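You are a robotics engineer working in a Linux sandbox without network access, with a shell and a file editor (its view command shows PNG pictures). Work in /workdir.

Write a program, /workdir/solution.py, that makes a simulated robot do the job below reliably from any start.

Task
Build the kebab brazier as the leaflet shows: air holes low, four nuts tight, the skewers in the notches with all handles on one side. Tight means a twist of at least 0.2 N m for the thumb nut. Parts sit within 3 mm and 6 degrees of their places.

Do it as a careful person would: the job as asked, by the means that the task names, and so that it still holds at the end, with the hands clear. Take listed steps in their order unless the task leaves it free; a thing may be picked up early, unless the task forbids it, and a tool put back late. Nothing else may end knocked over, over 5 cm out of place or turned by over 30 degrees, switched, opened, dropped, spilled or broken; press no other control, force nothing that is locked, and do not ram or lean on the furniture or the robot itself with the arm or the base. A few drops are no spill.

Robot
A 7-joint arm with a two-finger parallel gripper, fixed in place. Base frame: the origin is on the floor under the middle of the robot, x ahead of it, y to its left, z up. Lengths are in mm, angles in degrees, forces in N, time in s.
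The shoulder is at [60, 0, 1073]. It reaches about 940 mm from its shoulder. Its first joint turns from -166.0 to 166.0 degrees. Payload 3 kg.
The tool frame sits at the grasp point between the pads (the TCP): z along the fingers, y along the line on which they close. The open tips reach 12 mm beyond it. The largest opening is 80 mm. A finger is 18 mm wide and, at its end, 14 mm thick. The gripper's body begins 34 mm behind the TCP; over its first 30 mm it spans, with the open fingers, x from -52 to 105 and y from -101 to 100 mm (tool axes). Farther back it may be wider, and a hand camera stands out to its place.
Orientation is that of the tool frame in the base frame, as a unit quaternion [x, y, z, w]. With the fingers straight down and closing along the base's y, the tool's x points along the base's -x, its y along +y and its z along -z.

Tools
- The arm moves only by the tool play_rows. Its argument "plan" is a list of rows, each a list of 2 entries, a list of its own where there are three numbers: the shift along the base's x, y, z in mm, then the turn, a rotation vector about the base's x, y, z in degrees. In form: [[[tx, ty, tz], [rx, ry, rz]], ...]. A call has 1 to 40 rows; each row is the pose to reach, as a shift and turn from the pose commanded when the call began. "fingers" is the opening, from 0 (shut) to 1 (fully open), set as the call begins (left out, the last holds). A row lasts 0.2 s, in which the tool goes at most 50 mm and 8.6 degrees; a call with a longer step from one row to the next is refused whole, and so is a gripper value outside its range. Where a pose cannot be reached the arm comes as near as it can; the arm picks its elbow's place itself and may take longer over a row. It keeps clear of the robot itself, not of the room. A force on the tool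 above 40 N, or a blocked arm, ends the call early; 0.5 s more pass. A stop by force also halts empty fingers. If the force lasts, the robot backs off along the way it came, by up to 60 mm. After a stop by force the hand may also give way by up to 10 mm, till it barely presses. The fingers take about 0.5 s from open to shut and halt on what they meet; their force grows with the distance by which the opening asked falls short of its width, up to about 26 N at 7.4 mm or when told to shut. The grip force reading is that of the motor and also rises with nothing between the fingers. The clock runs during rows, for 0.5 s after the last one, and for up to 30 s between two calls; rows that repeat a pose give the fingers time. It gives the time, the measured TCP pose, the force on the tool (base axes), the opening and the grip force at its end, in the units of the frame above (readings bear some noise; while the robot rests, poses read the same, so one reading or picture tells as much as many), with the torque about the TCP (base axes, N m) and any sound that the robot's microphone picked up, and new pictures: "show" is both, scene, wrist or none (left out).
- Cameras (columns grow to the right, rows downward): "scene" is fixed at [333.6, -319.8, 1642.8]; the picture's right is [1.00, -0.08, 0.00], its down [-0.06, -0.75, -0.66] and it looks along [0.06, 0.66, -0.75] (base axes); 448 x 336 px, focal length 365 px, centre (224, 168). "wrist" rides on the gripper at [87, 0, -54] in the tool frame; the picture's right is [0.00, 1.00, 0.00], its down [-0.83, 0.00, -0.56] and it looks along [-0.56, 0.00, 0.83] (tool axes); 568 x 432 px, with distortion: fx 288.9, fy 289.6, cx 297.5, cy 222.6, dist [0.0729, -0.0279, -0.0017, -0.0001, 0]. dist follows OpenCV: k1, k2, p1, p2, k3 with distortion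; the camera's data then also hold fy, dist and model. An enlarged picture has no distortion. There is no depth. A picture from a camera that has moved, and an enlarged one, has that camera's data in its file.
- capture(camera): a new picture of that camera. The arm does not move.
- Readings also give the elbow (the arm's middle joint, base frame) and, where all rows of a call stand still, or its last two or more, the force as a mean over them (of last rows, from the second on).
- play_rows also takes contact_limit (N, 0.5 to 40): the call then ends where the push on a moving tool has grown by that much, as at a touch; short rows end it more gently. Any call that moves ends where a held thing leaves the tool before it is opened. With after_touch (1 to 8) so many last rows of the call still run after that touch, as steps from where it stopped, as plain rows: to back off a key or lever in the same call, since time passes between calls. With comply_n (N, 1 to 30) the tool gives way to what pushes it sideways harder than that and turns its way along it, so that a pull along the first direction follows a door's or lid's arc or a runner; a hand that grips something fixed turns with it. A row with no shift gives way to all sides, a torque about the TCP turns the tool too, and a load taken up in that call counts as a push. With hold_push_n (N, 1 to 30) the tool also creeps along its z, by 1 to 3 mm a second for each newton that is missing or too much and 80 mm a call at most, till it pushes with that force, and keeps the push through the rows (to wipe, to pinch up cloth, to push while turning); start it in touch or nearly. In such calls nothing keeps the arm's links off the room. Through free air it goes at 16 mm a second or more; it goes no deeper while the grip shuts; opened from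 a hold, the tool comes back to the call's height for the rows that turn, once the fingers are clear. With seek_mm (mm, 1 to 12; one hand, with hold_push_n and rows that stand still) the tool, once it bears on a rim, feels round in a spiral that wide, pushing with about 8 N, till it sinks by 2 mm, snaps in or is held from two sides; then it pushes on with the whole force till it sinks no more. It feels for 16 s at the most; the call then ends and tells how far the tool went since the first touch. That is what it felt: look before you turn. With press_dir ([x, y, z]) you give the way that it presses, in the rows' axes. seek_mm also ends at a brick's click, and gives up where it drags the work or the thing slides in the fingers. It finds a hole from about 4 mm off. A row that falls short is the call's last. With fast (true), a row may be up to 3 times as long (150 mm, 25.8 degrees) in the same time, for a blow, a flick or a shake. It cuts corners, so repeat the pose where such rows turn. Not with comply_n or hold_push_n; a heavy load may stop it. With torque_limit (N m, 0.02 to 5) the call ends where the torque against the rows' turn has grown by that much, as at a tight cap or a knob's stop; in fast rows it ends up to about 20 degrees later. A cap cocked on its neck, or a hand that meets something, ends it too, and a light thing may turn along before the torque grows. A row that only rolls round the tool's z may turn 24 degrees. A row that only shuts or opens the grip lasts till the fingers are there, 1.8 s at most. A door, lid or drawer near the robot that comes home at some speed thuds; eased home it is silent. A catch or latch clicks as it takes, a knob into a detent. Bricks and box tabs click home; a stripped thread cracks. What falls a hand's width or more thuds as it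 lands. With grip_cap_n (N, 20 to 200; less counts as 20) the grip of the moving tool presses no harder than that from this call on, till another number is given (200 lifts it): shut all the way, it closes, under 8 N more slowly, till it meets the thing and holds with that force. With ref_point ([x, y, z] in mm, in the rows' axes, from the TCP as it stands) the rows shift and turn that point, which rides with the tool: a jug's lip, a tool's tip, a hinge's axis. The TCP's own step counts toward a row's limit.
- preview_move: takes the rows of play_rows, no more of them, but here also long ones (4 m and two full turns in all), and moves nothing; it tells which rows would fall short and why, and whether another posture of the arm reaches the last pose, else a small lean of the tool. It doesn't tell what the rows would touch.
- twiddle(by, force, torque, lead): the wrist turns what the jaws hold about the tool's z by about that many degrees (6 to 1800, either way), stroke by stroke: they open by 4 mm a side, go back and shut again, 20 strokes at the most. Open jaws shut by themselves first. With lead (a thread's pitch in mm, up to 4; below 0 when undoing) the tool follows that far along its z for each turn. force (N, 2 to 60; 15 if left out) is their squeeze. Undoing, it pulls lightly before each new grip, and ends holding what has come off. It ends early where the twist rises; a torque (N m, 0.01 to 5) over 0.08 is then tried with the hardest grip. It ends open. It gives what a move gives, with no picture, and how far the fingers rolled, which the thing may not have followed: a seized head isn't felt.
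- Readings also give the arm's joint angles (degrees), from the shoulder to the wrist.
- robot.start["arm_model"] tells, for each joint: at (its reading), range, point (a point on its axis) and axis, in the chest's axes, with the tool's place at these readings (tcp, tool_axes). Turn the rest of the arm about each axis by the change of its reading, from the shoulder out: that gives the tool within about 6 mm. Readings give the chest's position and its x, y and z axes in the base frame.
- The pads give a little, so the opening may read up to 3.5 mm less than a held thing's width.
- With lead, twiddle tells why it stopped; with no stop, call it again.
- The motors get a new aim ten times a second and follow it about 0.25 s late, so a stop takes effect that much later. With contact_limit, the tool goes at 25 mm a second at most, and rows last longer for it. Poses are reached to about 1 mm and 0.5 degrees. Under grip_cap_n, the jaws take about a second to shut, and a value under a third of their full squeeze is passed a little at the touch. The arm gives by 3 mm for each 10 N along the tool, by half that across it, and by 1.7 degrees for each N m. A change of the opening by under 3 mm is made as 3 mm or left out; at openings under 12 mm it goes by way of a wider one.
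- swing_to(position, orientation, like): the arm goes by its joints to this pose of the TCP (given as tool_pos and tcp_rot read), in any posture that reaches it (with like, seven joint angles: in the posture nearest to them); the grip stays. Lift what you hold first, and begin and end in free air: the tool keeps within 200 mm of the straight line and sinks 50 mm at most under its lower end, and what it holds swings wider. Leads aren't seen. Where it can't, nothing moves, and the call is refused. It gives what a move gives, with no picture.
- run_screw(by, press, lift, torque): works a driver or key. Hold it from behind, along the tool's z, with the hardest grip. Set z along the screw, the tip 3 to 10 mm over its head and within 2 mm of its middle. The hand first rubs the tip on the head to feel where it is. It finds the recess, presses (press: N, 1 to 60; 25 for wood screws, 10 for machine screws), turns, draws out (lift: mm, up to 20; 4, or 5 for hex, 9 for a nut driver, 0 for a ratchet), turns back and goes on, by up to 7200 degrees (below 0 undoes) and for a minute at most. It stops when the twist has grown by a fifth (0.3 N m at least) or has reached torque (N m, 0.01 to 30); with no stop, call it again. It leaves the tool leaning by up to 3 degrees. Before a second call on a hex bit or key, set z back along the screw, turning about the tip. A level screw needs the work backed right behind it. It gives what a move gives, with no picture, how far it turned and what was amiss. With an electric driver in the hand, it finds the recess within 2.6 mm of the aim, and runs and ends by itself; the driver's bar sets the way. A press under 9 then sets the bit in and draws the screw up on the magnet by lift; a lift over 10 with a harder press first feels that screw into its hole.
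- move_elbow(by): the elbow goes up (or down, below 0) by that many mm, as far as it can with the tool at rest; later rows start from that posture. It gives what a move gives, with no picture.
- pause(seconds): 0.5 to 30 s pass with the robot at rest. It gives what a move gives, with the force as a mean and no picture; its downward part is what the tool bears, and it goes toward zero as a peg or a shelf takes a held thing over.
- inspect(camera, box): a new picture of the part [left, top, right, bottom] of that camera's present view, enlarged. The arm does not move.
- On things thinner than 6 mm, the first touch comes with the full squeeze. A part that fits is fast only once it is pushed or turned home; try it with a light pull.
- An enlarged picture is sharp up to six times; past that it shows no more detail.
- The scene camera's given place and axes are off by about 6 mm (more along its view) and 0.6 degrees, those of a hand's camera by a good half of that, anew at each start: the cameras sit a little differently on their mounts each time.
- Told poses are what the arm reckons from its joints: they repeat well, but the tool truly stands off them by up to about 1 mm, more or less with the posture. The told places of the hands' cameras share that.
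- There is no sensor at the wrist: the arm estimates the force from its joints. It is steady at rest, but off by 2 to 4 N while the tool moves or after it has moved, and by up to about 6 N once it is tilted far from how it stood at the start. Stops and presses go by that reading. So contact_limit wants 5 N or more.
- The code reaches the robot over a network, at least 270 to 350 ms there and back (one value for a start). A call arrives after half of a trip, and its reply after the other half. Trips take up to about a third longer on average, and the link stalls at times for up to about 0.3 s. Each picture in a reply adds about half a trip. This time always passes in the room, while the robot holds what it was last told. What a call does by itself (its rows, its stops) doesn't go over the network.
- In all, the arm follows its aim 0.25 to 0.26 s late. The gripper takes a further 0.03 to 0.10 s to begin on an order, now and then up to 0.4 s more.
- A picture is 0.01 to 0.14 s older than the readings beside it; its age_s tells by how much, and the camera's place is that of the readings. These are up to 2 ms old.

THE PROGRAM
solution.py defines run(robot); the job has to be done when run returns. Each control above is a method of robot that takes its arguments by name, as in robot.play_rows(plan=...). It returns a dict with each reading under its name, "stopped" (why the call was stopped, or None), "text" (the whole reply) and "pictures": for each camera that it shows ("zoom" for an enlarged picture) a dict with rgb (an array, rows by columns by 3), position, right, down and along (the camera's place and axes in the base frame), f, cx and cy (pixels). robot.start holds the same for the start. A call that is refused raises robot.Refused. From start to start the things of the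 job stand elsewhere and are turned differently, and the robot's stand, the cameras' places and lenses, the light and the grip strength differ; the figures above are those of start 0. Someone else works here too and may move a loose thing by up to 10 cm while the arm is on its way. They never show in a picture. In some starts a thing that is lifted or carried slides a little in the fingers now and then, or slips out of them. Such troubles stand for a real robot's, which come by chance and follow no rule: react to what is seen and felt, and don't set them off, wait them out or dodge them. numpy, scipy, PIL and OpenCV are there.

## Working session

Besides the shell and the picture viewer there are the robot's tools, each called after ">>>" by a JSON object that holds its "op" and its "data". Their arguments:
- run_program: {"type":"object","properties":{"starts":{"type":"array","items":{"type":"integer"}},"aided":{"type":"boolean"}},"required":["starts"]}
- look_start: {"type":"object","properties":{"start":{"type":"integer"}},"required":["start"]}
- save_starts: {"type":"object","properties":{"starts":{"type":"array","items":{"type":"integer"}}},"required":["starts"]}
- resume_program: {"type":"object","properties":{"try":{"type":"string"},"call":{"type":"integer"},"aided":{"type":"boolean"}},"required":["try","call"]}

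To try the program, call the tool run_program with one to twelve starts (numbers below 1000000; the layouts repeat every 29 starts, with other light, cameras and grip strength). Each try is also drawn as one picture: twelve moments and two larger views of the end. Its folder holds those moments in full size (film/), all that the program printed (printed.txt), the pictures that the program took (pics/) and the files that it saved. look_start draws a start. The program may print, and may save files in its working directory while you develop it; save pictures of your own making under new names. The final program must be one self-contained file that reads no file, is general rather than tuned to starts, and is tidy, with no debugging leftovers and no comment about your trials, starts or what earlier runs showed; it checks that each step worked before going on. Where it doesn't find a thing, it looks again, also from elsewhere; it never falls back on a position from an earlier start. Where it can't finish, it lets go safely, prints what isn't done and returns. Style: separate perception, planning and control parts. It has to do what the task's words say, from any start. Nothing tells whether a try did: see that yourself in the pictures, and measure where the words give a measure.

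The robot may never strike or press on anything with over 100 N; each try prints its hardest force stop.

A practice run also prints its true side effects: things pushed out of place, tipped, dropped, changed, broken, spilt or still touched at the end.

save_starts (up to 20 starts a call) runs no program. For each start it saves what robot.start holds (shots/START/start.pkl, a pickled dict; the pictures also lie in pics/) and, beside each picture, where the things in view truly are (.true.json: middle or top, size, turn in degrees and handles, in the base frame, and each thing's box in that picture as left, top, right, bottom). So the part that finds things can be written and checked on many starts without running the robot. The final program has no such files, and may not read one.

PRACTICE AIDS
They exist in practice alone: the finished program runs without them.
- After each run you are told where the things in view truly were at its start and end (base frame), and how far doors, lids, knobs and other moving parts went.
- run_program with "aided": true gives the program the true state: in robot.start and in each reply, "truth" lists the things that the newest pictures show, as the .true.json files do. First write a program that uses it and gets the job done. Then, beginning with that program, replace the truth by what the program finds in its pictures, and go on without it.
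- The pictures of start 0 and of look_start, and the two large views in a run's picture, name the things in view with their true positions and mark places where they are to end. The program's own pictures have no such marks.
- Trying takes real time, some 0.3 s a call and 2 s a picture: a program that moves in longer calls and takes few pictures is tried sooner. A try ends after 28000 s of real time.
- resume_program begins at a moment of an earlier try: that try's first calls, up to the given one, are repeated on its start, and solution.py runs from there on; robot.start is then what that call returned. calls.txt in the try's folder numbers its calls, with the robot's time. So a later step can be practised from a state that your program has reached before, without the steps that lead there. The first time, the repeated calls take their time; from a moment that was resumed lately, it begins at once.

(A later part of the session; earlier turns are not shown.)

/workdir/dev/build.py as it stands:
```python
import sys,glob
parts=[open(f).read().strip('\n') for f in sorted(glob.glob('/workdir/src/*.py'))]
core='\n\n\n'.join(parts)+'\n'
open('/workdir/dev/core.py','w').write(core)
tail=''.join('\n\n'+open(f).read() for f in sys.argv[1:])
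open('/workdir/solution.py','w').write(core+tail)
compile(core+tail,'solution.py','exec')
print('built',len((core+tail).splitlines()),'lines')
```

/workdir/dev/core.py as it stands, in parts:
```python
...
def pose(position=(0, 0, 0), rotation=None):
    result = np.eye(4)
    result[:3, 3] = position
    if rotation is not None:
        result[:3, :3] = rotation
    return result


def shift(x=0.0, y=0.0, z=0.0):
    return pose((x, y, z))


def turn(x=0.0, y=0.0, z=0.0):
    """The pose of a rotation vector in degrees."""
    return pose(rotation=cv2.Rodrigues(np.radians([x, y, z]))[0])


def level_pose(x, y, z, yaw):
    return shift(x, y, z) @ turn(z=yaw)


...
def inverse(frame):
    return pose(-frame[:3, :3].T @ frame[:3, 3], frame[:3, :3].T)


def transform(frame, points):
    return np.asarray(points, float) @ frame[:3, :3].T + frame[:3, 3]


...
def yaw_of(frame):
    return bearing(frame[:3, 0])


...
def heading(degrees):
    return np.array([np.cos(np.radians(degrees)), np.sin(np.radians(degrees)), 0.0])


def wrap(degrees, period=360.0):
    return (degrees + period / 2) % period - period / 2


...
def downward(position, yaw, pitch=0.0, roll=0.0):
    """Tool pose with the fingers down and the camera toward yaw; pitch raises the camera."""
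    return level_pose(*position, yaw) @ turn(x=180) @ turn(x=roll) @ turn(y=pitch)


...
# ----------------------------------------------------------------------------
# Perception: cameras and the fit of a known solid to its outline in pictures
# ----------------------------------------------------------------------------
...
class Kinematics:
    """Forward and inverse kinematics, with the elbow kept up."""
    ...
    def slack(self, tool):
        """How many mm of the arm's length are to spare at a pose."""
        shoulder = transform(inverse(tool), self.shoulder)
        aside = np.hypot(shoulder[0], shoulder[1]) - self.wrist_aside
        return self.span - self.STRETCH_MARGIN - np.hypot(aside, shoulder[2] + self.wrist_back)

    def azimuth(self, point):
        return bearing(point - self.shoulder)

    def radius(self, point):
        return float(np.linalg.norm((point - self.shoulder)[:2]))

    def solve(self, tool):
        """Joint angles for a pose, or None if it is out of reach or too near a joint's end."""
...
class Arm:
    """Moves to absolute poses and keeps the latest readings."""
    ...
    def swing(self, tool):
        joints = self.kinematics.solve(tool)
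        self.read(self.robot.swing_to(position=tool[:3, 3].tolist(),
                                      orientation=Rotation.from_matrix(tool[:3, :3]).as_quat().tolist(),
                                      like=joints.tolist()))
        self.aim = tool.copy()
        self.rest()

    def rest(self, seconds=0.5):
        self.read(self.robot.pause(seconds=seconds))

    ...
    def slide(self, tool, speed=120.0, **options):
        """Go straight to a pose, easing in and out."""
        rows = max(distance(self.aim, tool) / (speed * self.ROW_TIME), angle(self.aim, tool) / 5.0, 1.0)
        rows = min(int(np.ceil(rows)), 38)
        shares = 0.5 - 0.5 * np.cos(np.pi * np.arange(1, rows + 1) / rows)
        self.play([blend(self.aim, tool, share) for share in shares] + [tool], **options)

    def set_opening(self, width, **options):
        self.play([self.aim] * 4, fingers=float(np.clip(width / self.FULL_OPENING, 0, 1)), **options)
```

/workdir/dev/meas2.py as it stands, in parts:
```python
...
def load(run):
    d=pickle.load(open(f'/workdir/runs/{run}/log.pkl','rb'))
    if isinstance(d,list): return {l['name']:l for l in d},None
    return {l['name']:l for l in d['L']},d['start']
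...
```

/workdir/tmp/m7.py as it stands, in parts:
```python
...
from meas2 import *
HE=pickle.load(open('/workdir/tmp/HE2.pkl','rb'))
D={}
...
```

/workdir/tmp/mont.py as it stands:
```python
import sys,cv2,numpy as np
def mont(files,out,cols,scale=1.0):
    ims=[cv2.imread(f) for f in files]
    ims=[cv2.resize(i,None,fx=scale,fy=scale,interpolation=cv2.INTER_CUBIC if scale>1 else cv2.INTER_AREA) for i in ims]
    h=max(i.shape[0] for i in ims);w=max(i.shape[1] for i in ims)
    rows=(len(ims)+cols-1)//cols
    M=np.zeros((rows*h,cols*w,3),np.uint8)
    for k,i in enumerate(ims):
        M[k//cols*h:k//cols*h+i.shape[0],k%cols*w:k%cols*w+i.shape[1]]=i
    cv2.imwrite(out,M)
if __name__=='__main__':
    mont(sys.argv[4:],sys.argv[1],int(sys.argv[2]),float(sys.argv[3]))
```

View /workdir/runs/006_start0/leaf_c.png

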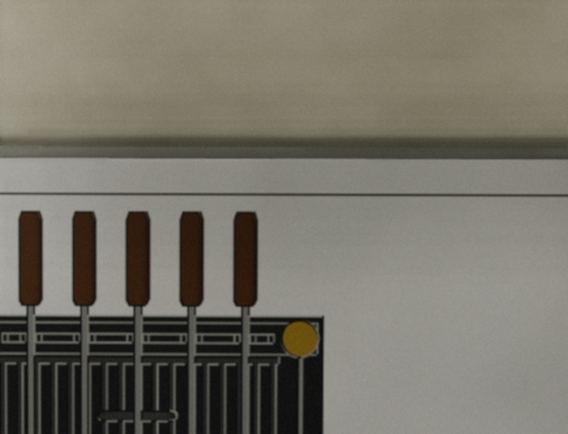

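```bash
cd /workdir; python3 tmp/mont.py tmp/a.png 2 1.5 runs/006_start0/leaf_a.png runs/006_start0/leaf_b.png runs/005_start0/leaf_a.png runs/004_start0/over.png; python3 -c "
import json
for t in json.load(open('shots/0/pics/000_scene.true.json'))['things']: print(t)
" | head -40
```

```text
{'name': 'corner post', 'centre': [287.0, 336.0, 771.0], 'size': [22.0, 22.0, 62.0], 'yaw': -158.0, 'tilt': 0, 'foot_top_z': [740.0, 802.0], 'box': [186, 181, 197, 201]}
{'name': 'corner post', 'centre': [423.0, 654.0, 771.0], 'size': [22.0, 22.0, 62.0], 'yaw': -127.0, 'tilt': 0, 'foot_top_z': [740.0, 802.0], 'box': [224, 107, 232, 126]}
{'name': 'corner post', 'centre': [183.0, 349.0, 771.0], 'size': [22.0, 22.0, 62.0], 'yaw': -143.0, 'tilt': 0, 'foot_top_z': [740.0, 802.0], 'box': [150, 180, 163, 200]}
{'name': 'corner post', 'centre': [464.0, 529.0, 771.0], 'size': [22.0, 22.0, 62.0], 'yaw': 22.0, 'tilt': 0, 'foot_top_z': [740.0, 802.0], 'box': [239, 132, 248, 150]}
{'name': 'long plate', 'centre': [212.0, 778.0, 775.0], 'size': [216.0, 3.0, 60.0], 'yaw': -50.0, 'tilt': 0, 'foot_top_z': [745.0, 805.0], 'box': [149, 78, 188, 114]}
{'name': 'short plate', 'centre': [139.0, 800.0, 775.0], 'size': [96.0, 3.0, 60.0], 'yaw': -50.0, 'tilt': 0, 'foot_top_z': [745.0, 805.0], 'box': [140, 82, 158, 104]}
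{'name': 'notched rail', 'centre': [4.0, 521.0, 749.0], 'size': [254.0, 22.0, 18.0], 'yaw': -48.0, 'tilt': 0, 'foot_top_z': [740.0, 758.0], 'box': [81, 136, 131, 180]}
{'name': 'long plate', 'centre': [244.0, 805.0, 775.0], 'size': [216.0, 3.0, 60.0], 'yaw': -50.0, 'tilt': 0, 'foot_top_z': [745.0, 805.0], 'box': [158, 73, 197, 109]}
{'name': 'short plate', 'centre': [222.0, 702.0, 775.0], 'size': [96.0, 3.0, 60.0], 'yaw': -50.0, 'tilt': 0, 'foot_top_z': [745.0, 805.0], 'box': [161, 97, 181, 122]}
{'name': 'notched rail', 'centre': [51.0, 549.0, 749.0], 'size': [254.0, 22.0, 18.0], 'yaw': -47.0, 'tilt': 0, 'foot_top_z': [740.0, 758.0], 'box': [96, 130, 147, 172]}
{'name': 'coal grate', 'centre': [103.0, 623.0, 766.0], 'size': [200.0, 84.0, 51.0], 'yaw': -36.0, 'tilt': 0, 'foot_top_z': [740.0, 791.0], 'box': [107, 115, 168, 152]}
{'name': 'short skewer', 'centre': [498.0, 275.0, 764.0], 'size': [16.0, 241.0, 16.0], 'yaw': -46.0, 'tilt': 7, 'foot_top_z': [740.0, 787.0], 'box': [237, 177, 290, 236]}
{'name': 'short skewer', 'centre': [696.0, 111.0, 746.0], 'size': [16.0, 241.0, 16.0], 'yaw': -28.0, 'tilt': 2, 'foot_top_z': [735.0, 758.0], 'box': [336, 219, 356, 295]}
{'name': 'short skewer', 'centre': [592.0, 257.0, 764.0], 'size': [16.0, 241.0, 16.0], 'yaw': -47.0, 'tilt': 0, 'foot_top_z': [756.0, 773.0], 'box': [272, 182, 322, 236]}
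{'name': 'short skewer', 'centre': [623.0, 225.0, 764.0], 'size': [16.0, 241.0, 16.0], 'yaw': -47.0, 'tilt': 0, 'foot_top_z': [756.0, 773.0], 'box': [285, 190, 334, 246]}
{'name': 'short skewer', 'centre': [653.0, 193.0, 764.0], 'size': [16.0, 241.0, 16.0], 'yaw': -47.0, 'tilt': 0, 'foot_top_z': [756.0, 773.0], 'box': [299, 198, 347, 256]}
```

View /workdir/tmp/a.png

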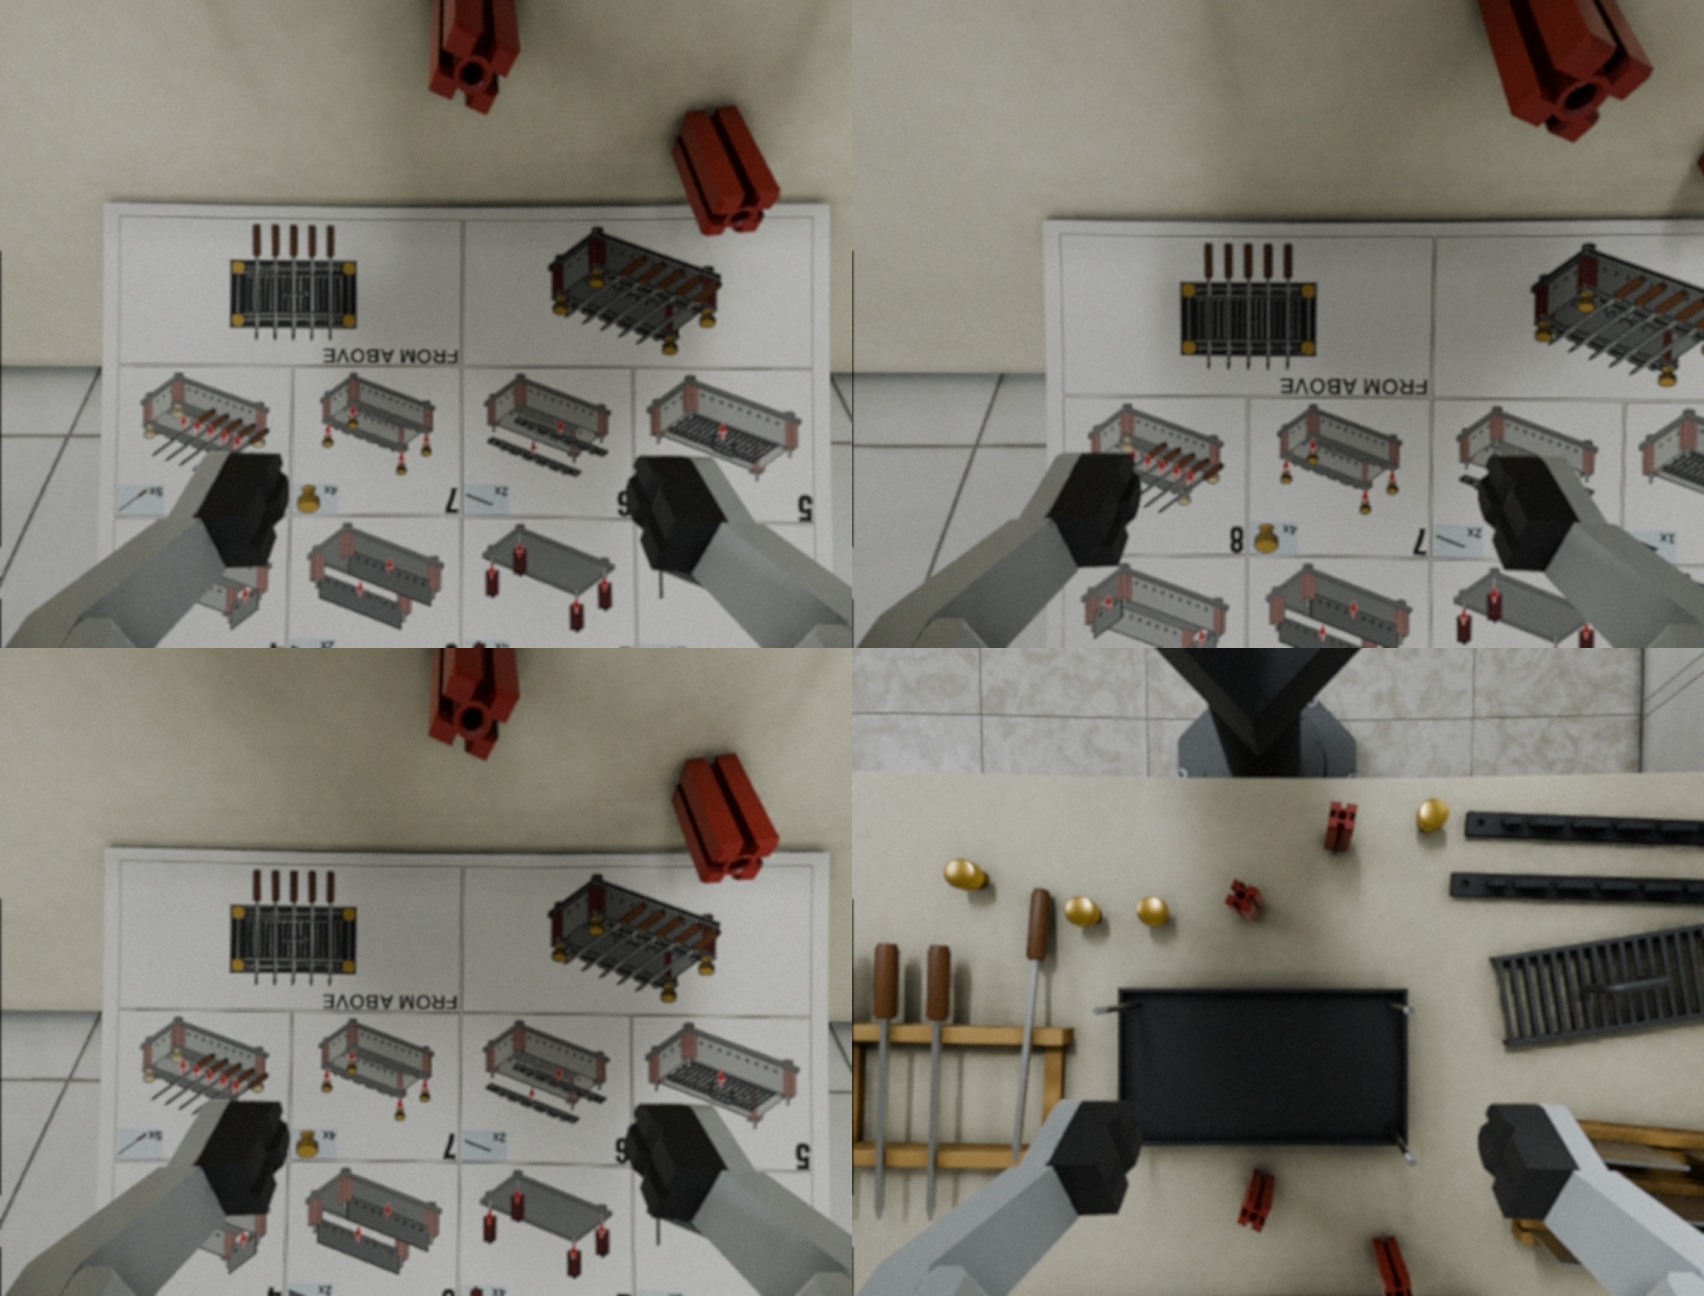

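```bash
cd /workdir; python3 -c "
import pickle,numpy as np
np.set_printoptions(suppress=True,precision=2)
H=pickle.load(open('tmp/HE2.pkl','rb'))
for s,v in H.items(): print(s,v[0],v[2])
"
cat > dev/tail_x.py <<'EOF'
import pickle
LOG=open('out.txt','w'); L=[]
def P(*a): print(*a,file=LOG,flush=True)
np.set_printoptions(suppress=True,precision=2,linewidth=200)
class X:
    def __init__(s,robot):
        s.r=robot; s.arm=Arm(robot); s.k=s.arm.kinematics
        H=pickle.load(open('/workdir/tmp/HE2.pkl','rb'))[0]
        s.B=level_pose(H[2][0],H[2][1],740,H[2][3])
        import json
        s.T=json.load(open('/workdir/shots/0/pics/000_scene.true.json'))['things']
    def shot(s,name,box=None,cam='wrist'):
        rep=s.r.capture(camera=cam) if box is None else s.r.inspect(camera=cam,box=box)
        pic=list(rep['pictures'].values())[0]
        L.append(dict(name=name,pic=pic,tool=s.arm.pose.copy(),opening=s.arm.opening,q=s.arm.joints,truth=rep.get('truth')))
        cv2.imwrite(name+'.png',pic['rgb'][...,::-1]); pickle.dump(L,open('log.pkl','wb'))
        return rep.get('truth')
    def st(s,m):
        a=s.arm; P(m,'pos',transform(inverse(s.B),a.pose[:3,3]),'F',a.force,'o',a.opening,'stop',a.stopped)
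    def best(s,c,want):
        c=[t for t in c if s.k.solve(t) is not None and s.k.solve(shift(z=60)@t) is not None]
        return min(c,key=lambda t:abs(wrap(yaw_of(t)-s.k.azimuth(t[:3,3])-want)))
    def over(s,t,z=960):
        h=t.copy(); h[2,3]=z; s.arm.swing(h)
    def up(s,z=960):
        h=s.arm.aim.copy(); h[2,3]=z; s.arm.slide(h)
    def pick(s,g,w,name):
        s.over(g); s.arm.set_opening(w); s.arm.slide(shift(z=70)@g); s.shot(name+'_pre'); s.arm.slide(g,60); s.st(name+' down'); s.shot(name+'_at'); s.arm.set_opening(0); s.st('shut'); s.shot(name+'_shut'); s.up(); s.st('lifted'); s.shot(name+'_held')
    def put(s,t,clear,w,name):
        a=s.arm; s.over(t); a.slide(shift(z=clear+25)@t); s.shot(name+'_hover'); a.slide(shift(z=clear)@t,40); s.st('hover')
        a.slide(shift(z=-3)@t,25,contact_limit=6); s.st(name+' put'); P(a.text.split('\n')[0][:300]); s.shot(name+'_in')
        a.set_opening(w); s.up(); s.shot(name+'_after')
def named(x,n): return [t for t in x.T if t['name']==n]
EOF
cat > dev/tail_e1.py <<'EOF'
def run(robot):
    x=X(robot)
    for i,(t,c) in enumerate(zip(named(x,'corner post'),[(115,55),(-115,55),(-115,-55),(115,-55)])):
        g=x.best([downward((*t['centre'][:2],796),t['yaw']+90*k) for k in range(4)],180)
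        x.pick(g,42,'post%d'%i)
        if i==0: x.shot('post0_z',[200,130,400,400])
        p=x.best([downward(transform(x.B,(*c,18+56)),yaw_of(x.B)+90*k) for k in range(4)],180)
        x.put(p,88,34,'post%d'%i)
    x.over(downward(transform(x.B,(0,0,0)),225,17),980); P(x.shot('end'))
EOF
python3 dev/build.py dev/tail_x.py dev/tail_e1.py
```

```text
0 [-2.91  1.98  2.54 -0.18 -0.18 -0.26] [379.86 451.75 763.51 135.12]
1 [ 4.47 -2.77  1.6   0.06 -0.01  0.25] [557.92 417.29 762.92 135.01]
2 [-1.97  0.78 -1.44  0.12 -0.33 -0.11] [520.8  381.87 762.62 135.21]
5 [-0.35 -4.28 10.17 -0.07 -0.3  -0.15] [487.74 416.81 762.86 134.95]
7 [ 3.98 -3.92  0.52  0.08 -0.18  0.29] [522.39 451.52 763.03 135.04]
10 [-2.09 -5.09  0.88  0.1  -0.09  0.08] [558.63 416.28 762.96 135.02]
14 [-3.1  -4.42  2.46  0.16  0.05  0.02] [738.52 -49.68 762.1   89.98]
15 [ 3.52 -0.32 -0.09  0.33  0.1  -0.07] [557.97 487.34 762.29 134.98]
built 517 lines
```

>>> {"op": "run_program", "data": {"starts": [0], "aided": true}}

```text
start 0: the program ran to its end; ended at 142 s after 88 calls; force stops 0; side effects: none; picture: runs/009_start0/film.png
truly, at the start (base frame, mm): corner post middle [287.0, 336.0, 771.0], turned -158.0 degrees; corner post middle [423.0, 654.0, 771.0], turned -127.0 degrees; corner post middle [183.0, 349.0, 771.0], turned -143.0 degrees; corner post middle [464.0, 529.0, 771.0], turned 22.0 degrees; long plate middle [212.0, 778.0, 775.0], turned -50.0 degrees; short plate middle [139.0, 800.0, 775.0], turned -50.0 degrees; notched rail middle [4.0, 521.0, 749.0], turned -48.0 degrees; long plate middle [244.0, 805.0, 775.0], turned -50.0 degrees; short plate middle [222.0, 702.0, 775.0], turned -50.0 degrees; notched rail middle [51.0, 549.0, 749.0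], turned -47.0 degrees; coal grate middle [103.0, 623.0, 766.0], turned -36.0 degrees; short skewer middle [498.0, 275.0, 764.0], turned -46.0 degrees; short skewer middle [696.0, 111.0, 746.0], turned -28.0 degrees; short skewer middle [592.0, 257.0, 764.0], turned -47.0 degrees; short skewer middle [623.0, 225.0, 764.0], turned -47.0 degrees; short skewer middle [653.0, 193.0, 764.0], turned -47.0 degrees
truly, at the end (base frame, mm): corner post middle [260.0, 494.0, 789.0], turned -135.0 degrees; corner post middle [423.0, 331.0, 789.0], turned -135.0 degrees; corner post middle [501.0, 409.0, 789.0], turned -135.0 degrees; corner post middle [337.0, 571.0, 789.0], turned 45.0 degrees; long plate middle [212.0, 778.0, 775.0], turned -50.0 degrees; short plate middle [139.0, 800.0, 775.0], turned -50.0 degrees; notched rail middle [4.0, 521.0, 749.0], turned -48.0 degrees; long plate middle [244.0, 805.0, 775.0], turned -50.0 degrees; short plate middle [222.0, 702.0, 775.0], turned -50.0 degrees; notched rail middle [51.0, 549.0, 749.0], turned -47.0 degrees; coal grate middle [103.0, 623.0, 766.0], turned -36.0 degrees; short skewer middle [498.0, 275.0, 764.0], turned -46.0 degrees; short skewer middle [696.0, 111.0, 746.0], turned -28.0 degrees; short skewer middle [592.0, 257.0, 764.0], turned -47.0 degrees; short skewer middle [623.0, 225.0, 764.0], turned -47.0 degrees; short skewer middle [653.0, 193.0, 764.0], turned -47.0 degrees
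```

```bash
cd /workdir/runs/009_start0; head -28 out.txt | cut -c1-260; python3 ../../tmp/mont.py ../../tmp/a.png 3 1 post0_pre.png post0_at.png post0_shut.png post0_held.png post0_z.png post0_hover.png post0_in.png post0_after.png end.png; tail -3 calls.txt
```

```text
post0 down pos [-16.09 147.62  56.6 ] F [ 2.4  0.2 -0.2] o 42.0 stop None
shut pos [-15.95 147.62  56.7 ] F [ 2.25  0.36 -0.23] o 21.8 stop None
lifted pos [-15.74 147.69 220.2 ] F [ 1.3 -1.2 -3.7] o 21.8 stop None
hover pos [115.03  55.49 161.8 ] F [ 2.6  0.2 -1. ] o 21.8 stop None
post0 put pos [115.66  54.71  74.5 ] F [2.4 0.  1. ] o 21.8 stop stopped in row 19: the force on the tool changed by as much as was asked; the commanded pose now lies on the row's line, as far along as the tool got
clock: 29.0
post1 down pos [ 112.08 -173.11   55.9 ] F [2.6 0.3 0.4] o 41.9 stop None
shut pos [ 112.22 -173.11   56.2 ] F [2.49 0.27 0.36] o 21.8 stop None
lifted pos [ 112.08 -173.25  219.8 ] F [ 2.7 -0.1 -2.1] o 21.8 stop None
hover pos [-114.92   55.12  161.9 ] F [ 3.   0.6 -0.2] o 21.8 stop None
post1 put pos [-115.21   55.26   74.  ] F [ 1.5 -0.4  1. ] o 21.8 stop stopped in row 19: the force on the tool changed by as much as was asked; the commanded pose now lies on the row's line, as far along as the tool got
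clock: 64.5
post2 down pos [ 67.27 211.44  55.7 ] F [2.1 1.7 0. ] o 41.9 stop None
shut pos [ 67.34 211.51  55.8 ] F [2.   1.59 0.02] o 21.8 stop None
lifted pos [ 67.05 211.79 220.  ] F [ 3.2  0.2 -2.9] o 21.8 stop None
hover pos [-115.29  -55.47  162.2 ] F [ 3.   0.4 -1.1] o 21.8 stop None
post2 put pos [-115.36  -55.54   73.6 ] F [2.1 0.4 1.3] o 21.8 stop stopped in row 19: the force on the tool changed by as much as was asked; the commanded pose now lies on the row's line, as far along as the tool got
clock: 99.0
post3 down pos [  -4.89 -114.18   55.6 ] F [1.6 0.8 1.1] o 41.9 stop None
shut pos [  -4.82 -114.25   55.8 ] F [1.44 0.8  1.23] o 21.8 stop None
lifted pos [  -5.32 -114.04  219.8 ] F [ 1.5 -0.2 -2.3] o 21.8 stop None
hover pos [114.66 -54.96 161.4 ] F [ 2.4  1.7 -0.6] o 21.8 stop None
post3 put pos [114.66 -55.1   74.  ] F [2.1 0.1 1.3] o 21.8 stop stopped in row 20: the force on the tool changed by as much as was asked; the commanded pose now lies on the row's line, as far along as the tool got
clock: 132.9
[{'name': 'corner post', 'centre': [260.0, 494.0, 789.0], 'size': [22.0, 22.0, 62.0], 'yaw': -135.0, 'tilt': 0, 'foot_top_z': [758.0, 820.0]}, {'name': 'corner post', 'centre': [423.0, 331.0, 789.0], 'size': [22.0, 22.0, 62.0], 'yaw': -135.0, 'tilt': 0, 'foot_
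86 140.1 s swing_to
87 141.4 s pause
88 141.7 s capture
```

View /workdir/tmp/a.png

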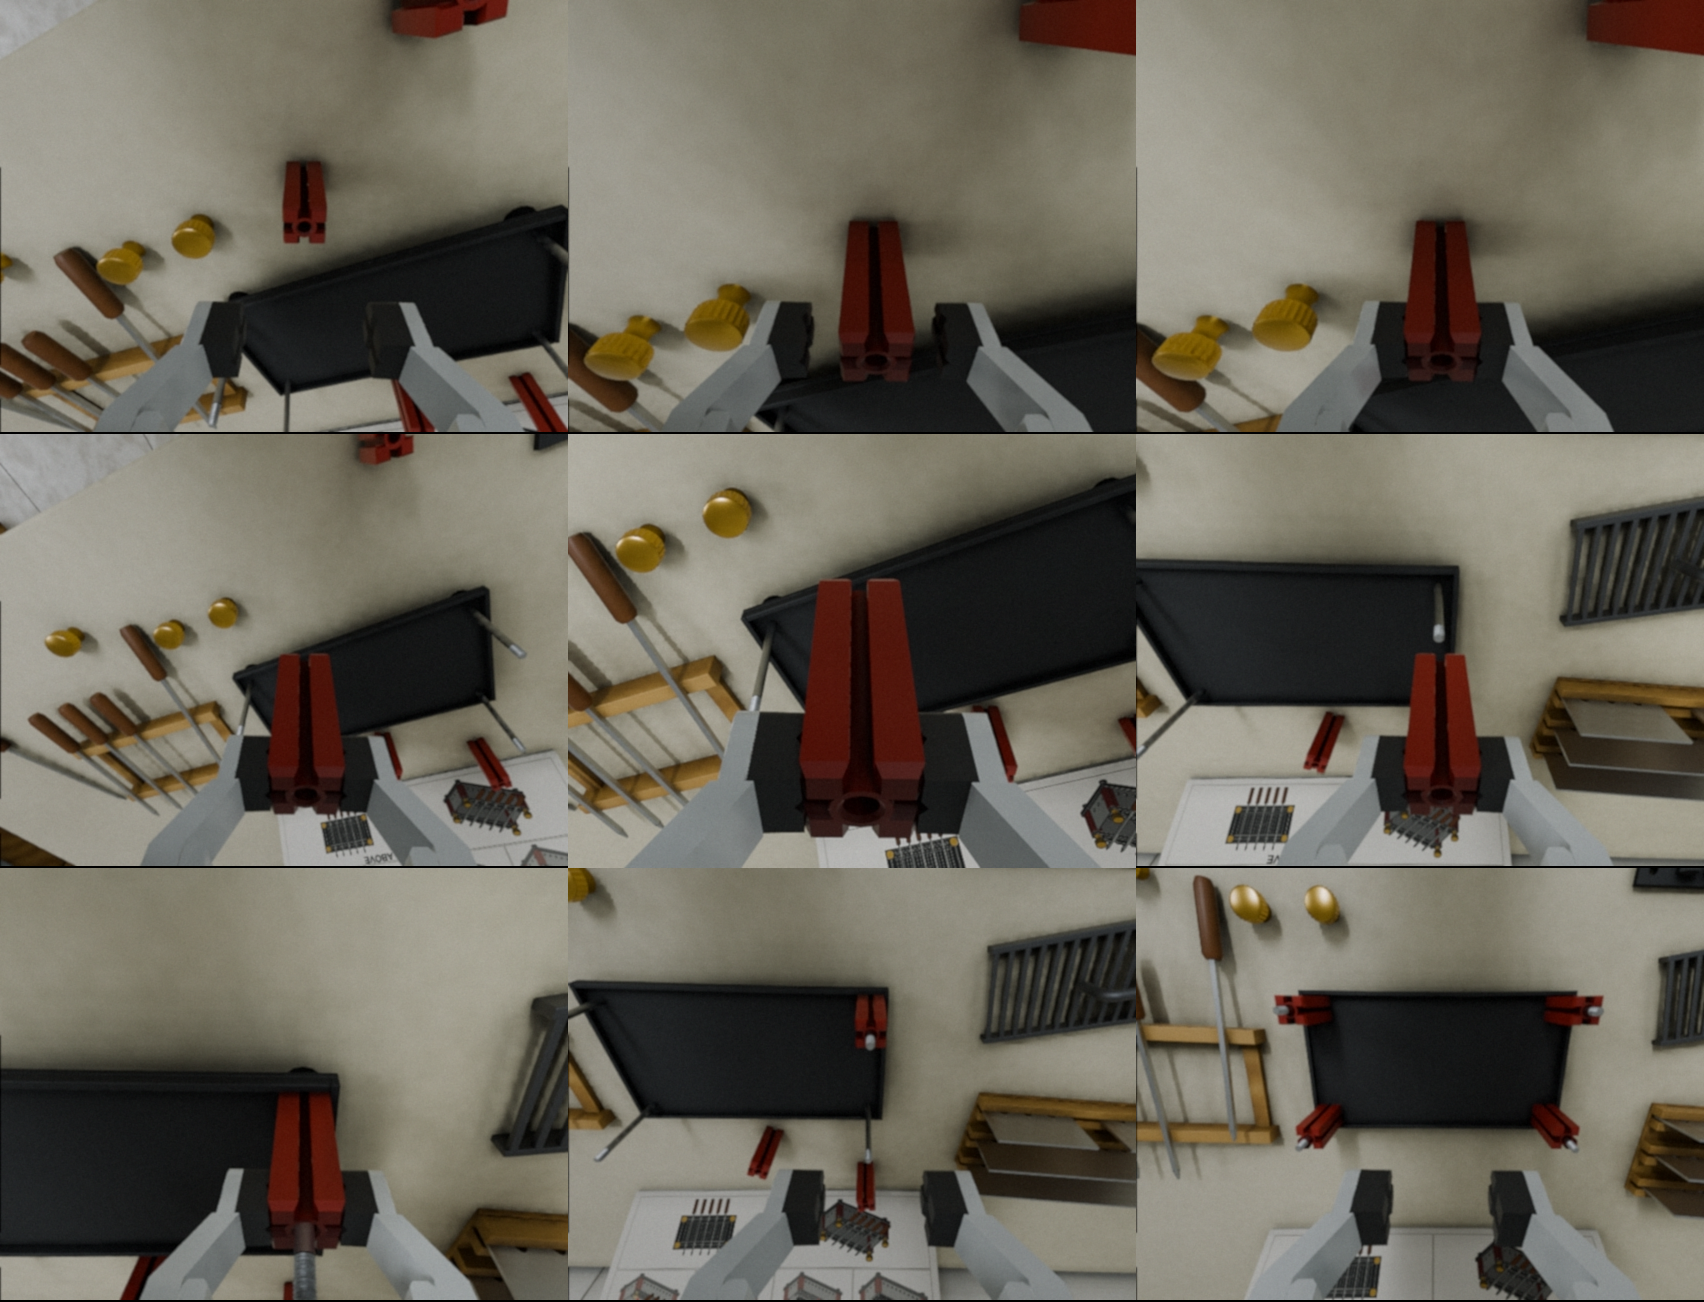

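```bash
cd /workdir; cat > dev/tail_e2.py <<'EOF'
def run(robot):
    x=X(robot); a=x.arm
    def job(t,name,grips,places,clear,w,wo,zooms):
        O=level_pose(*t['centre'][:2],t['foot_top_z'][0],t['yaw'])
        for G in grips:
            ok=lambda T:x.k.solve(T) is not None and x.k.solve(shift(z=150)@T) is not None
            gs=[O@turn(z=f)@G for f in(0,180) if ok(O@turn(z=f)@G)]
            ps=[x.B@p@turn(z=f)@G for p in places for f in(0,180) if ok(x.B@p@turn(z=f)@G)]
            if gs and ps: break
        P(name,'grip',G[:3,3],G[:3,2])
        x.pick(gs[0],w,name)
        for i,z in enumerate(zooms): x.shot(name+'_z%d'%i,z)
        x.put(ps[0],clear,wo,name)
    pl=lambda off:[downward((off,0,56),0,p) for p in(0,10,20,30)]
    for i,(t,y) in enumerate(zip(named(x,'long plate'),(55,-55))):
        job(t,'long%d'%i,pl(27),[level_pose(0,y,18,0)],68,20,16,[[250,0,345,72],[200,130,400,400]])
    for i,(t,y) in enumerate(zip(named(x,'short plate'),(115,-115))):
        job(t,'short%d'%i,pl(0),[level_pose(y,0,18,90)],68,20,16,[[200,100,400,252],[200,130,400,400]])
    job(named(x,'coal grate')[0],'grate',[downward((0,0,48),0,0)],[level_pose(0,0,18,0)],70,30,24,[])
    for i,(t,y) in enumerate(zip(named(x,'notched rail'),(55,-55))):
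        job(t,'rail%d'%i,[downward((0,0,20),0,0)],[level_pose(0,y,80,0)],26,24,18,[[200,0,400,152]])
    x.over(downward(transform(x.B,(0,0,0)),225,17),980); x.shot('end')
EOF
python3 dev/build.py dev/tail_x.py dev/tail_e2.py
```

```text
built 530 lines
```

>>> {"op": "resume_program", "data": {"try": "009_start0", "call": 88}}

```text
start 0: the program crashed; ended at 180 s after 23 calls; force stops 0; side effects: none; picture: runs/010_start0/film.png
truly, at the start (base frame, mm): corner post middle [287.0, 336.0, 771.0], turned -158.0 degrees; corner post middle [423.0, 654.0, 771.0], turned -127.0 degrees; corner post middle [183.0, 349.0, 771.0], turned -143.0 degrees; corner post middle [464.0, 529.0, 771.0], turned 22.0 degrees; long plate middle [212.0, 778.0, 775.0], turned -50.0 degrees; short plate middle [139.0, 800.0, 775.0], turned -50.0 degrees; notched rail middle [4.0, 521.0, 749.0], turned -48.0 degrees; long plate middle [244.0, 805.0, 775.0], turned -50.0 degrees; short plate middle [222.0, 702.0, 775.0], turned -50.0 degrees; notched rail middle [51.0, 549.0, 749.0], turned -47.0 degrees; coal grate middle [103.0, 623.0, 766.0], turned -36.0 degrees; short skewer middle [498.0, 275.0, 764.0], turned -46.0 degrees; short skewer middle [696.0, 111.0, 746.0], turned -28.0 degrees; short skewer middle [592.0, 257.0, 764.0], turned -47.0 degrees; short skewer middle [623.0, 225.0, 764.0], turned -47.0 degrees; short skewer middle [653.0, 193.0, 764.0], turned -47.0 degrees
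truly, at the end (base frame, mm): corner post middle [260.0, 494.0, 789.0], turned -135.0 degrees; corner post middle [423.0, 331.0, 789.0], turned -135.0 degrees; corner post middle [501.0, 409.0, 789.0], turned -135.0 degrees; corner post middle [337.0, 571.0, 789.0], turned 45.0 degrees; long plate middle [341.0, 412.0, 788.0], turned 135.0 degrees; short plate middle [139.0, 800.0, 775.0], turned -50.0 degrees; notched rail middle [4.0, 521.0, 749.0], turned -48.0 degrees; long plate middle [244.0, 805.0, 775.0], turned -50.0 degrees; short plate middle [221.0, 702.0, 775.0], turned -50.0 degrees; notched rail middle [51.0, 549.0, 749.0], turned -47.0 degrees; coal grate middle [103.0, 623.0, 766.0], turned -36.0 degrees; short skewer middle [498.0, 275.0, 764.0], turned -46.0 degrees; short skewer middle [696.0, 111.0, 746.0], turned -28.0 degrees; short skewer middle [592.0, 257.0, 764.0], turned -47.0 degrees; short skewer middle [623.0, 225.0, 764.0], turned -47.0 degrees; short skewer middle [653.0, 193.0, 764.0], turned -47.0 degrees
Traceback (most recent call last):
  File "solution.py", line 524, in run
    job(t,'long%d'%i,pl(27),[level_pose(0,y,18,0)],68,20,16,[[250,0,345,72],[200,130,400,400]])
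    ~~~^^^^^^^^^^^^^^^^^^^^^^^^^^^^^^^^^^^^^^^^^^^^^^^^^^^^^^^^^^^^^^^^^^^^^^^^^^^^^^^^^^^^^^^^
  File "solution.py", line 519, in job
    x.pick(gs[0],w,name)
           ~~^^^
IndexError: list index out of range
```

```bash
cd /workdir/runs/010_start0; cut -c1-200 out.txt; python3 ../../tmp/mont.py ../../tmp/a.png 3 1 long0_pre.png long0_at.png long0_shut.png long0_held.png long0_z0.png long0_z1.png long0_hover.png long0_in.png long0_after.png; tail -3 calls.txt
```

```text
long0 grip [27.  0. 56.] [ 0. -0. -1.]
long0 down pos [ 322.29 -110.4    61.3 ] F [ 2.2 -0.7 -0.3] o 19.9 stop None
shut pos [ 322.29 -110.26   61.4 ] F [ 2.16 -0.75 -0.16] o 2.4 stop None
lifted pos [ 322.29 -110.4   219.8 ] F [ 1.1 -0.1 -3.9] o 2.4 stop None
hover pos [ 26.99  55.18 142.  ] F [ 2.6  0.2 -2.3] o 2.4 stop None
long0 put pos [27.2  54.68 74.5 ] F [ 2.  -0.2 -0.2] o 2.4 stop stopped in row 15: the force on the tool changed by as much as was asked; the commanded pose now lies on the row's line, as far along as
clock: 174.1
long1 grip [27.  0. 56.] [ 0.5  -0.   -0.87]
109 176.5 s play_rows
110 179.0 s play_rows
111 179.3 s capture
```

View /workdir/tmp/a.png

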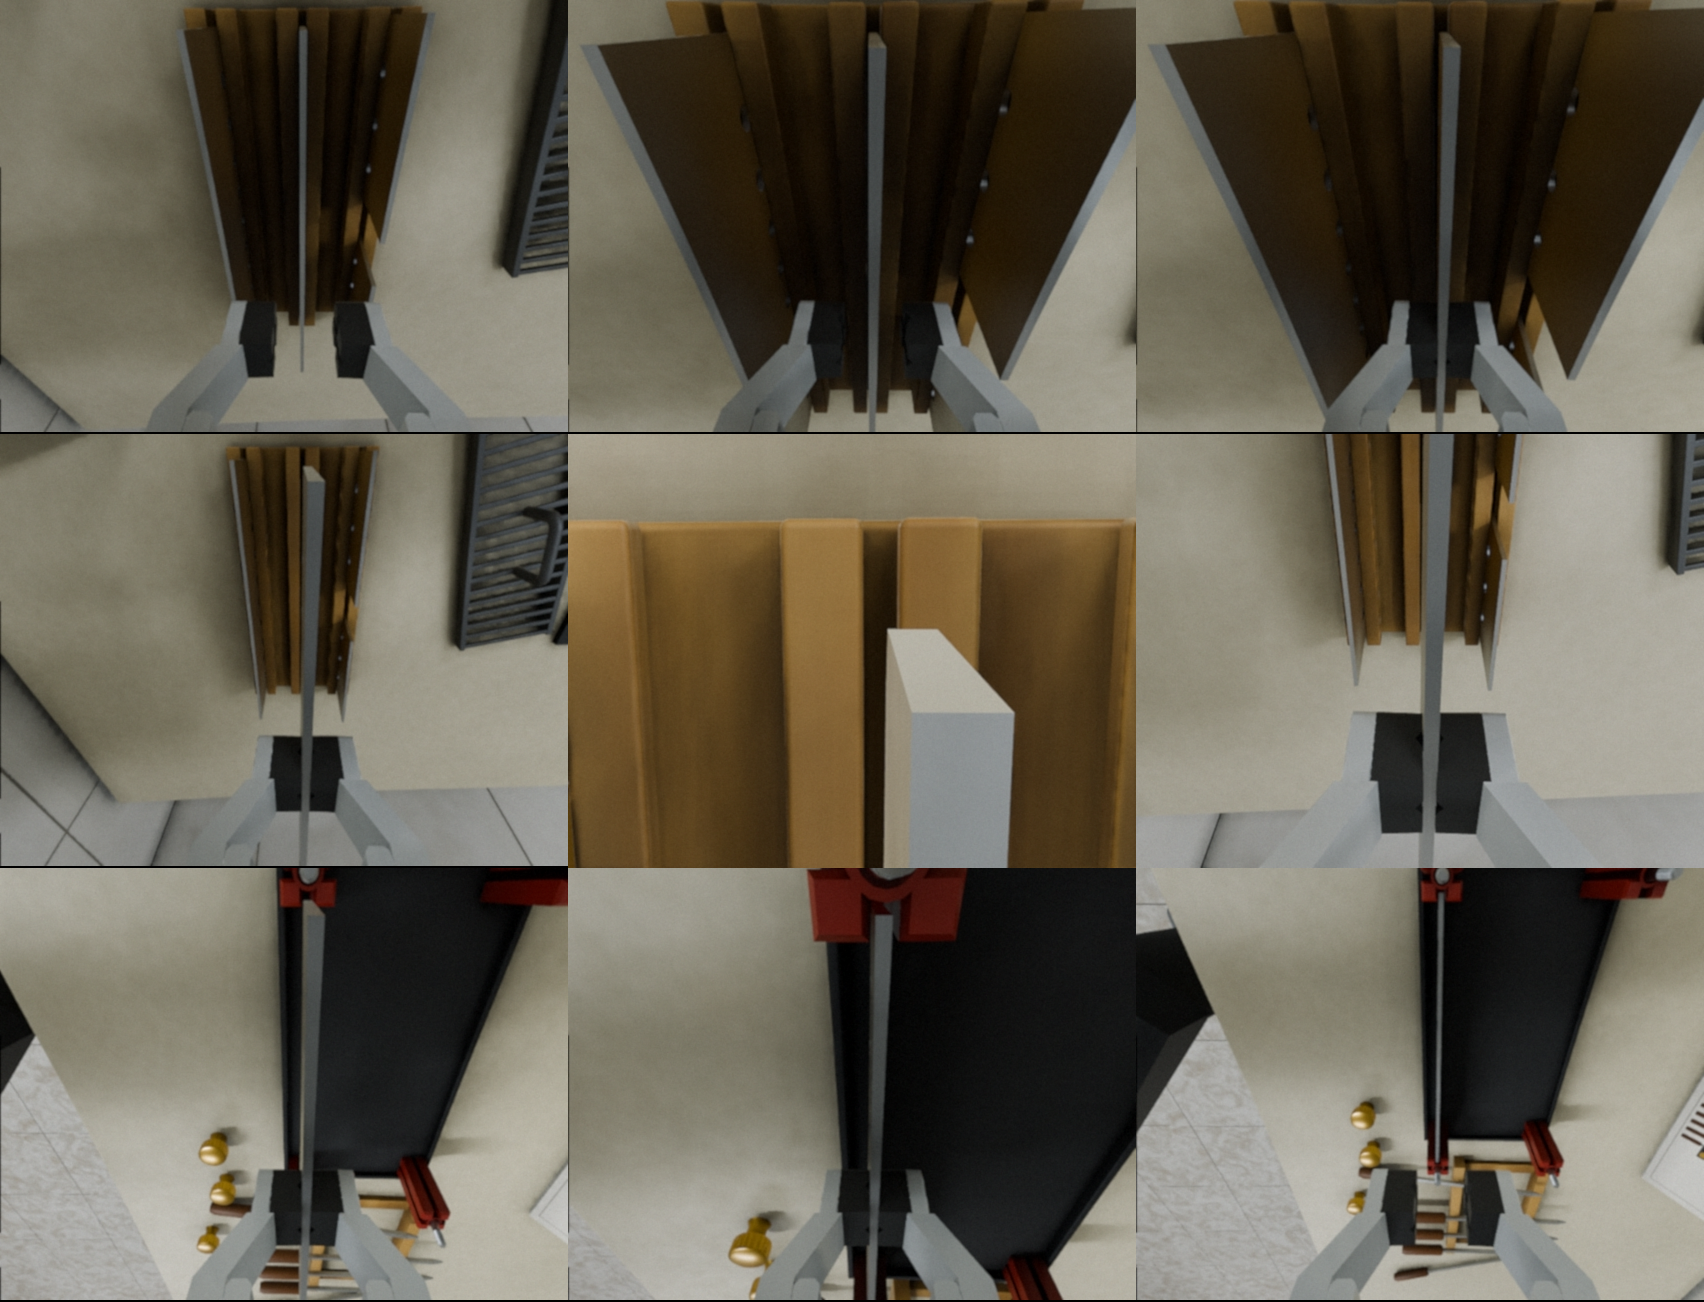

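```bash
cd /workdir; cat > tmp/t2.py <<'EOF'
import sys; sys.path.insert(0,'/workdir/dev')
from meas2 import *
for s in (0,1,9,11,15):
  st=pickle.load(open(f'/workdir/shots/{s}/start.pkl','rb')); k=Kinematics(st)
  T=json.load(open(f'/workdir/shots/{s}/pics/000_scene.true.json'))['things']
  t=max([t for t in T if t['name']=='long plate'],key=lambda t:k.radius(np.array(t['centre'])))
  O=level_pose(*t['centre'][:2],745,t['yaw']); print(s,t['centre'],t['yaw'],k.azimuth(O[:3,3]),k.radius(O[:3,3]))
  for f in (0,180):
    for off in (27,):
     for p in (-10,0,10,20,30):
      print(' ',f,off,p,[(round(k.slack(g)),round(k.slack(shift(z=80)@g)),None if k.solve(g) is None else k.solve(g)[[4,5,6]].round().tolist()) for g in [O@turn(z=f)@downward((off,0,56),0,p)]])
EOF
python3 tmp/t2.py | sed 's/np.float64//g'
```

```text
0 [244.0, 805.0, 775.0] -50.0 77.12345217818503 825.6633757167626
  0 27 -10 [(10, 14, [10.0, 56.0, -61.0])]
  0 27 0 [(-9, -6, None)]
  0 27 10 [(-31, -28, None)]
  0 27 20 [(-54, -52, None)]
  0 27 30 [(-78, -76, None)]
  180 27 -10 [(-64, -63, None)]
  180 27 0 [(-42, -39, None)]
  180 27 10 [(-21, -17, None)]
  180 27 20 [(-4, 2, None)]
  180 27 30 [(9, 17, [34.0, 47.0, 104.0])]
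1 [419.0, 739.0, 775.0] -37.0 64.0836349550891 821.6287543653764
  0 27 -10 [(-12, -9, None)]
  0 27 0 [(-16, -14, None)]
  0 27 10 [(-23, -20, None)]
  0 27 20 [(-31, -28, None)]
  0 27 30 [(-42, -37, None)]
  180 27 -10 [(-35, -33, None)]
  180 27 0 [(-27, -24, None)]
  180 27 10 [(-20, -17, None)]
  180 27 20 [(-16, -11, None)]
  180 27 30 [(-13, -7, None)]
9 [444.0, 715.0, 775.0] -37.0 61.75766116256338 811.4929775075075
  0 27 -10 [(-4, -1, None)]
  0 27 0 [(-7, -5, None)]
  0 27 10 [(-13, -10, None)]
  0 27 20 [(-20, -16, None)]
  0 27 30 [(-28, -24, None)]
  180 27 -10 [(-23, -20, None)]
  180 27 0 [(-16, -13, None)]
  180 27 10 [(-10, -7, None)]
  180 27 20 [(-7, -3, None)]
  180 27 30 [(-6, 0, None)]
11 [343.0, 787.0, 775.0] -24.0 70.22147214594561 836.3247647558932
  0 27 -10 [(-34, -31, None)]
  0 27 0 [(-34, -32, None)]
  0 27 10 [(-37, -34, None)]
  0 27 20 [(-41, -37, None)]
  0 27 30 [(-47, -42, None)]
  180 27 -10 [(-43, -40, None)]
  180 27 0 [(-38, -36, None)]
  180 27 10 [(-36, -32, None)]
  180 27 20 [(-35, -31, None)]
  180 27 30 [(-36, -31, None)]
15 [425.0, 774.0, 775.0] -22.0 64.75860552366612 855.7032254233941
  0 27 -10 [(-61, -58, None)]
  0 27 0 [(-57, -55, None)]
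  0 27 10 [(-55, -52, None)]
  0 27 20 [(-55, -51, None)]
  0 27 30 [(-57, -52, None)]
  180 27 -10 [(-54, -51, None)]
  180 27 0 [(-54, -52, None)]
  180 27 10 [(-56, -53, None)]
  180 27 20 [(-60, -56, None)]
  180 27 30 [(-65, -60, None)]
```

```bash
cd /workdir; cat > dev/tail_e3.py <<'EOF'
def run(robot):
    x=X(robot); a=x.arm
    t=named(x,'short plate')[1]
    O=level_pose(*t['centre'][:2],745,t['yaw'])
    g=x.best([O@turn(z=f)@downward((0,0,40),0) for f in(0,180)],180)
    x.pick(g,20,'s') if 0 else None
    x.over(g); a.set_opening(20); a.slide(g,60); a.set_opening(0); x.st('shut'); x.shot('s0')
    d=-heading(40)
    for k in range(1,6):
        a.slide(shift(*(d*3*k))@g,20); a.rest(); x.st('pull%d'%k)
        if np.linalg.norm(a.force[:2])>18: break
    x.shot('s1')
    a.slide(g,20); a.rest(); x.st('back'); x.shot('s2')
    a.set_opening(20); x.up()
    x.over(downward(transform(O,(0,-60,0)),225,17),980); P(x.shot('end'))
    g=downward(transform(x.B,(0,95,30)),225); x.over(g); a.set_opening(0); a.slide(g,60); x.st('side')
    for k in range(1,6):
        a.slide(shift(*(heading(45)*(10+3*k)))@g,20); a.rest(); x.st('push%d'%k)
        if np.linalg.norm(a.force[:2])>15: break
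    x.shot('b1'); a.slide(g); x.up()
EOF
python3 dev/build.py dev/tail_x.py dev/tail_e3.py
```

```text
built 528 lines
```

>>> {"op": "resume_program", "data": {"try": "010_start0", "call": 111}}

```text
start 0: the program ran to its end; ended at 247 s after 40 calls; force stops 1, the hardest at 40 N; side effects: none; picture: runs/011_start0/film.png
truly, at the start (base frame, mm): corner post middle [287.0, 336.0, 771.0], turned -158.0 degrees; corner post middle [423.0, 654.0, 771.0], turned -127.0 degrees; corner post middle [183.0, 349.0, 771.0], turned -143.0 degrees; corner post middle [464.0, 529.0, 771.0], turned 22.0 degrees; long plate middle [212.0, 778.0, 775.0], turned -50.0 degrees; short plate middle [139.0, 800.0, 775.0], turned -50.0 degrees; notched rail middle [4.0, 521.0, 749.0], turned -48.0 degrees; long plate middle [244.0, 805.0, 775.0], turned -50.0 degrees; short plate middle [222.0, 702.0, 775.0], turned -50.0 degrees; notched rail middle [51.0, 549.0, 749.0], turned -47.0 degrees; coal grate middle [103.0, 623.0, 766.0], turned -36.0 degrees; short skewer middle [498.0, 275.0, 764.0], turned -46.0 degrees; short skewer middle [696.0, 111.0, 746.0], turned -28.0 degrees; short skewer middle [592.0, 257.0, 764.0], turned -47.0 degrees; short skewer middle [623.0, 225.0, 764.0], turned -47.0 degrees; short skewer middle [653.0, 193.0, 764.0], turned -47.0 degrees
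truly, at the end (base frame, mm): corner post middle [255.0, 488.0, 789.0], turned -140.0 degrees; corner post middle [421.0, 330.0, 789.0], turned -128.0 degrees; corner post middle [497.0, 409.0, 789.0], turned -134.0 degrees; corner post middle [331.0, 567.0, 789.0], turned 46.0 degrees; long plate middle [338.0, 407.0, 788.0], turned 136.0 degrees; notched rail middle [4.0, 521.0, 749.0], turned -48.0 degrees; long plate middle [242.0, 806.0, 775.0], turned -49.0 degrees; short plate middle [219.0, 702.0, 775.0], turned -49.0 degrees; notched rail middle [51.0, 549.0, 749.0], turned -47.0 degrees; coal grate middle [103.0, 623.0, 766.0], turned -36.0 degrees; short skewer middle [498.0, 275.0, 764.0], turned -46.0 degrees; short skewer middle [696.0, 111.0, 746.0], turned -28.0 degrees; short skewer middle [592.0, 257.0, 764.0], turned -47.0 degrees; short skewer middle [623.0, 225.0, 764.0], turned -47.0 degrees; short skewer middle [653.0, 193.0, 764.0], turned -47.0 degrees; thumb nut middle [353.0, 281.0, 753.0], turned 167.0 degrees
```

```bash
cd /workdir/runs/011_start0; cut -c1-160 out.txt; python3 ../../tmp/mont.py ../../tmp/a.png 3 0.8 s0.png s1.png s2.png end.png b1.png
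```

```text
shut pos [287.95 -65.71  44.8 ] F [ 2.46  0.2  -0.36] o 2.2 stop None
pull1 pos [288.8  -63.02  44.9 ] F [ 3.53  0.5  -0.42] o 2.2 stop None
pull2 pos [288.67 -60.9   45.1 ] F [ 5.32  1.89 -0.49] o 2.2 stop None
pull3 pos [289.24 -57.65  44.9 ] F [ 3.87  2.35 -0.93] o 2.2 stop None
pull4 pos [288.89 -54.61  44.9 ] F [ 5.2   2.97 -0.89] o 2.2 stop None
pull5 pos [289.46 -51.36  45.  ] F [ 6.12  2.47 -0.53] o 2.2 stop None
back pos [289.22 -65.    44.7 ] F [-0.82 -2.17  0.67] o 2.4 stop None
None
side pos [-0.01 94.06 32.5 ] F [ 2.1 -0.7  5.4] o 0.0 stop None
push1 pos [ 0.03 81.4  32.5 ] F [-0.78 -3.28  5.07] o 0.0 stop None
push2 pos [ 0.03 79.7  30.3 ] F [ 1.07  0.43 -0.58] o 0.0 stop None
push3 pos [ 0.1  79.63 30.3 ] F [-5.26 -7.01  3.06] o 0.0 stop None
push4 pos [ 0.17 79.56 30.3 ] F [-10.7  -12.38   5.89] o 0.0 stop None
```

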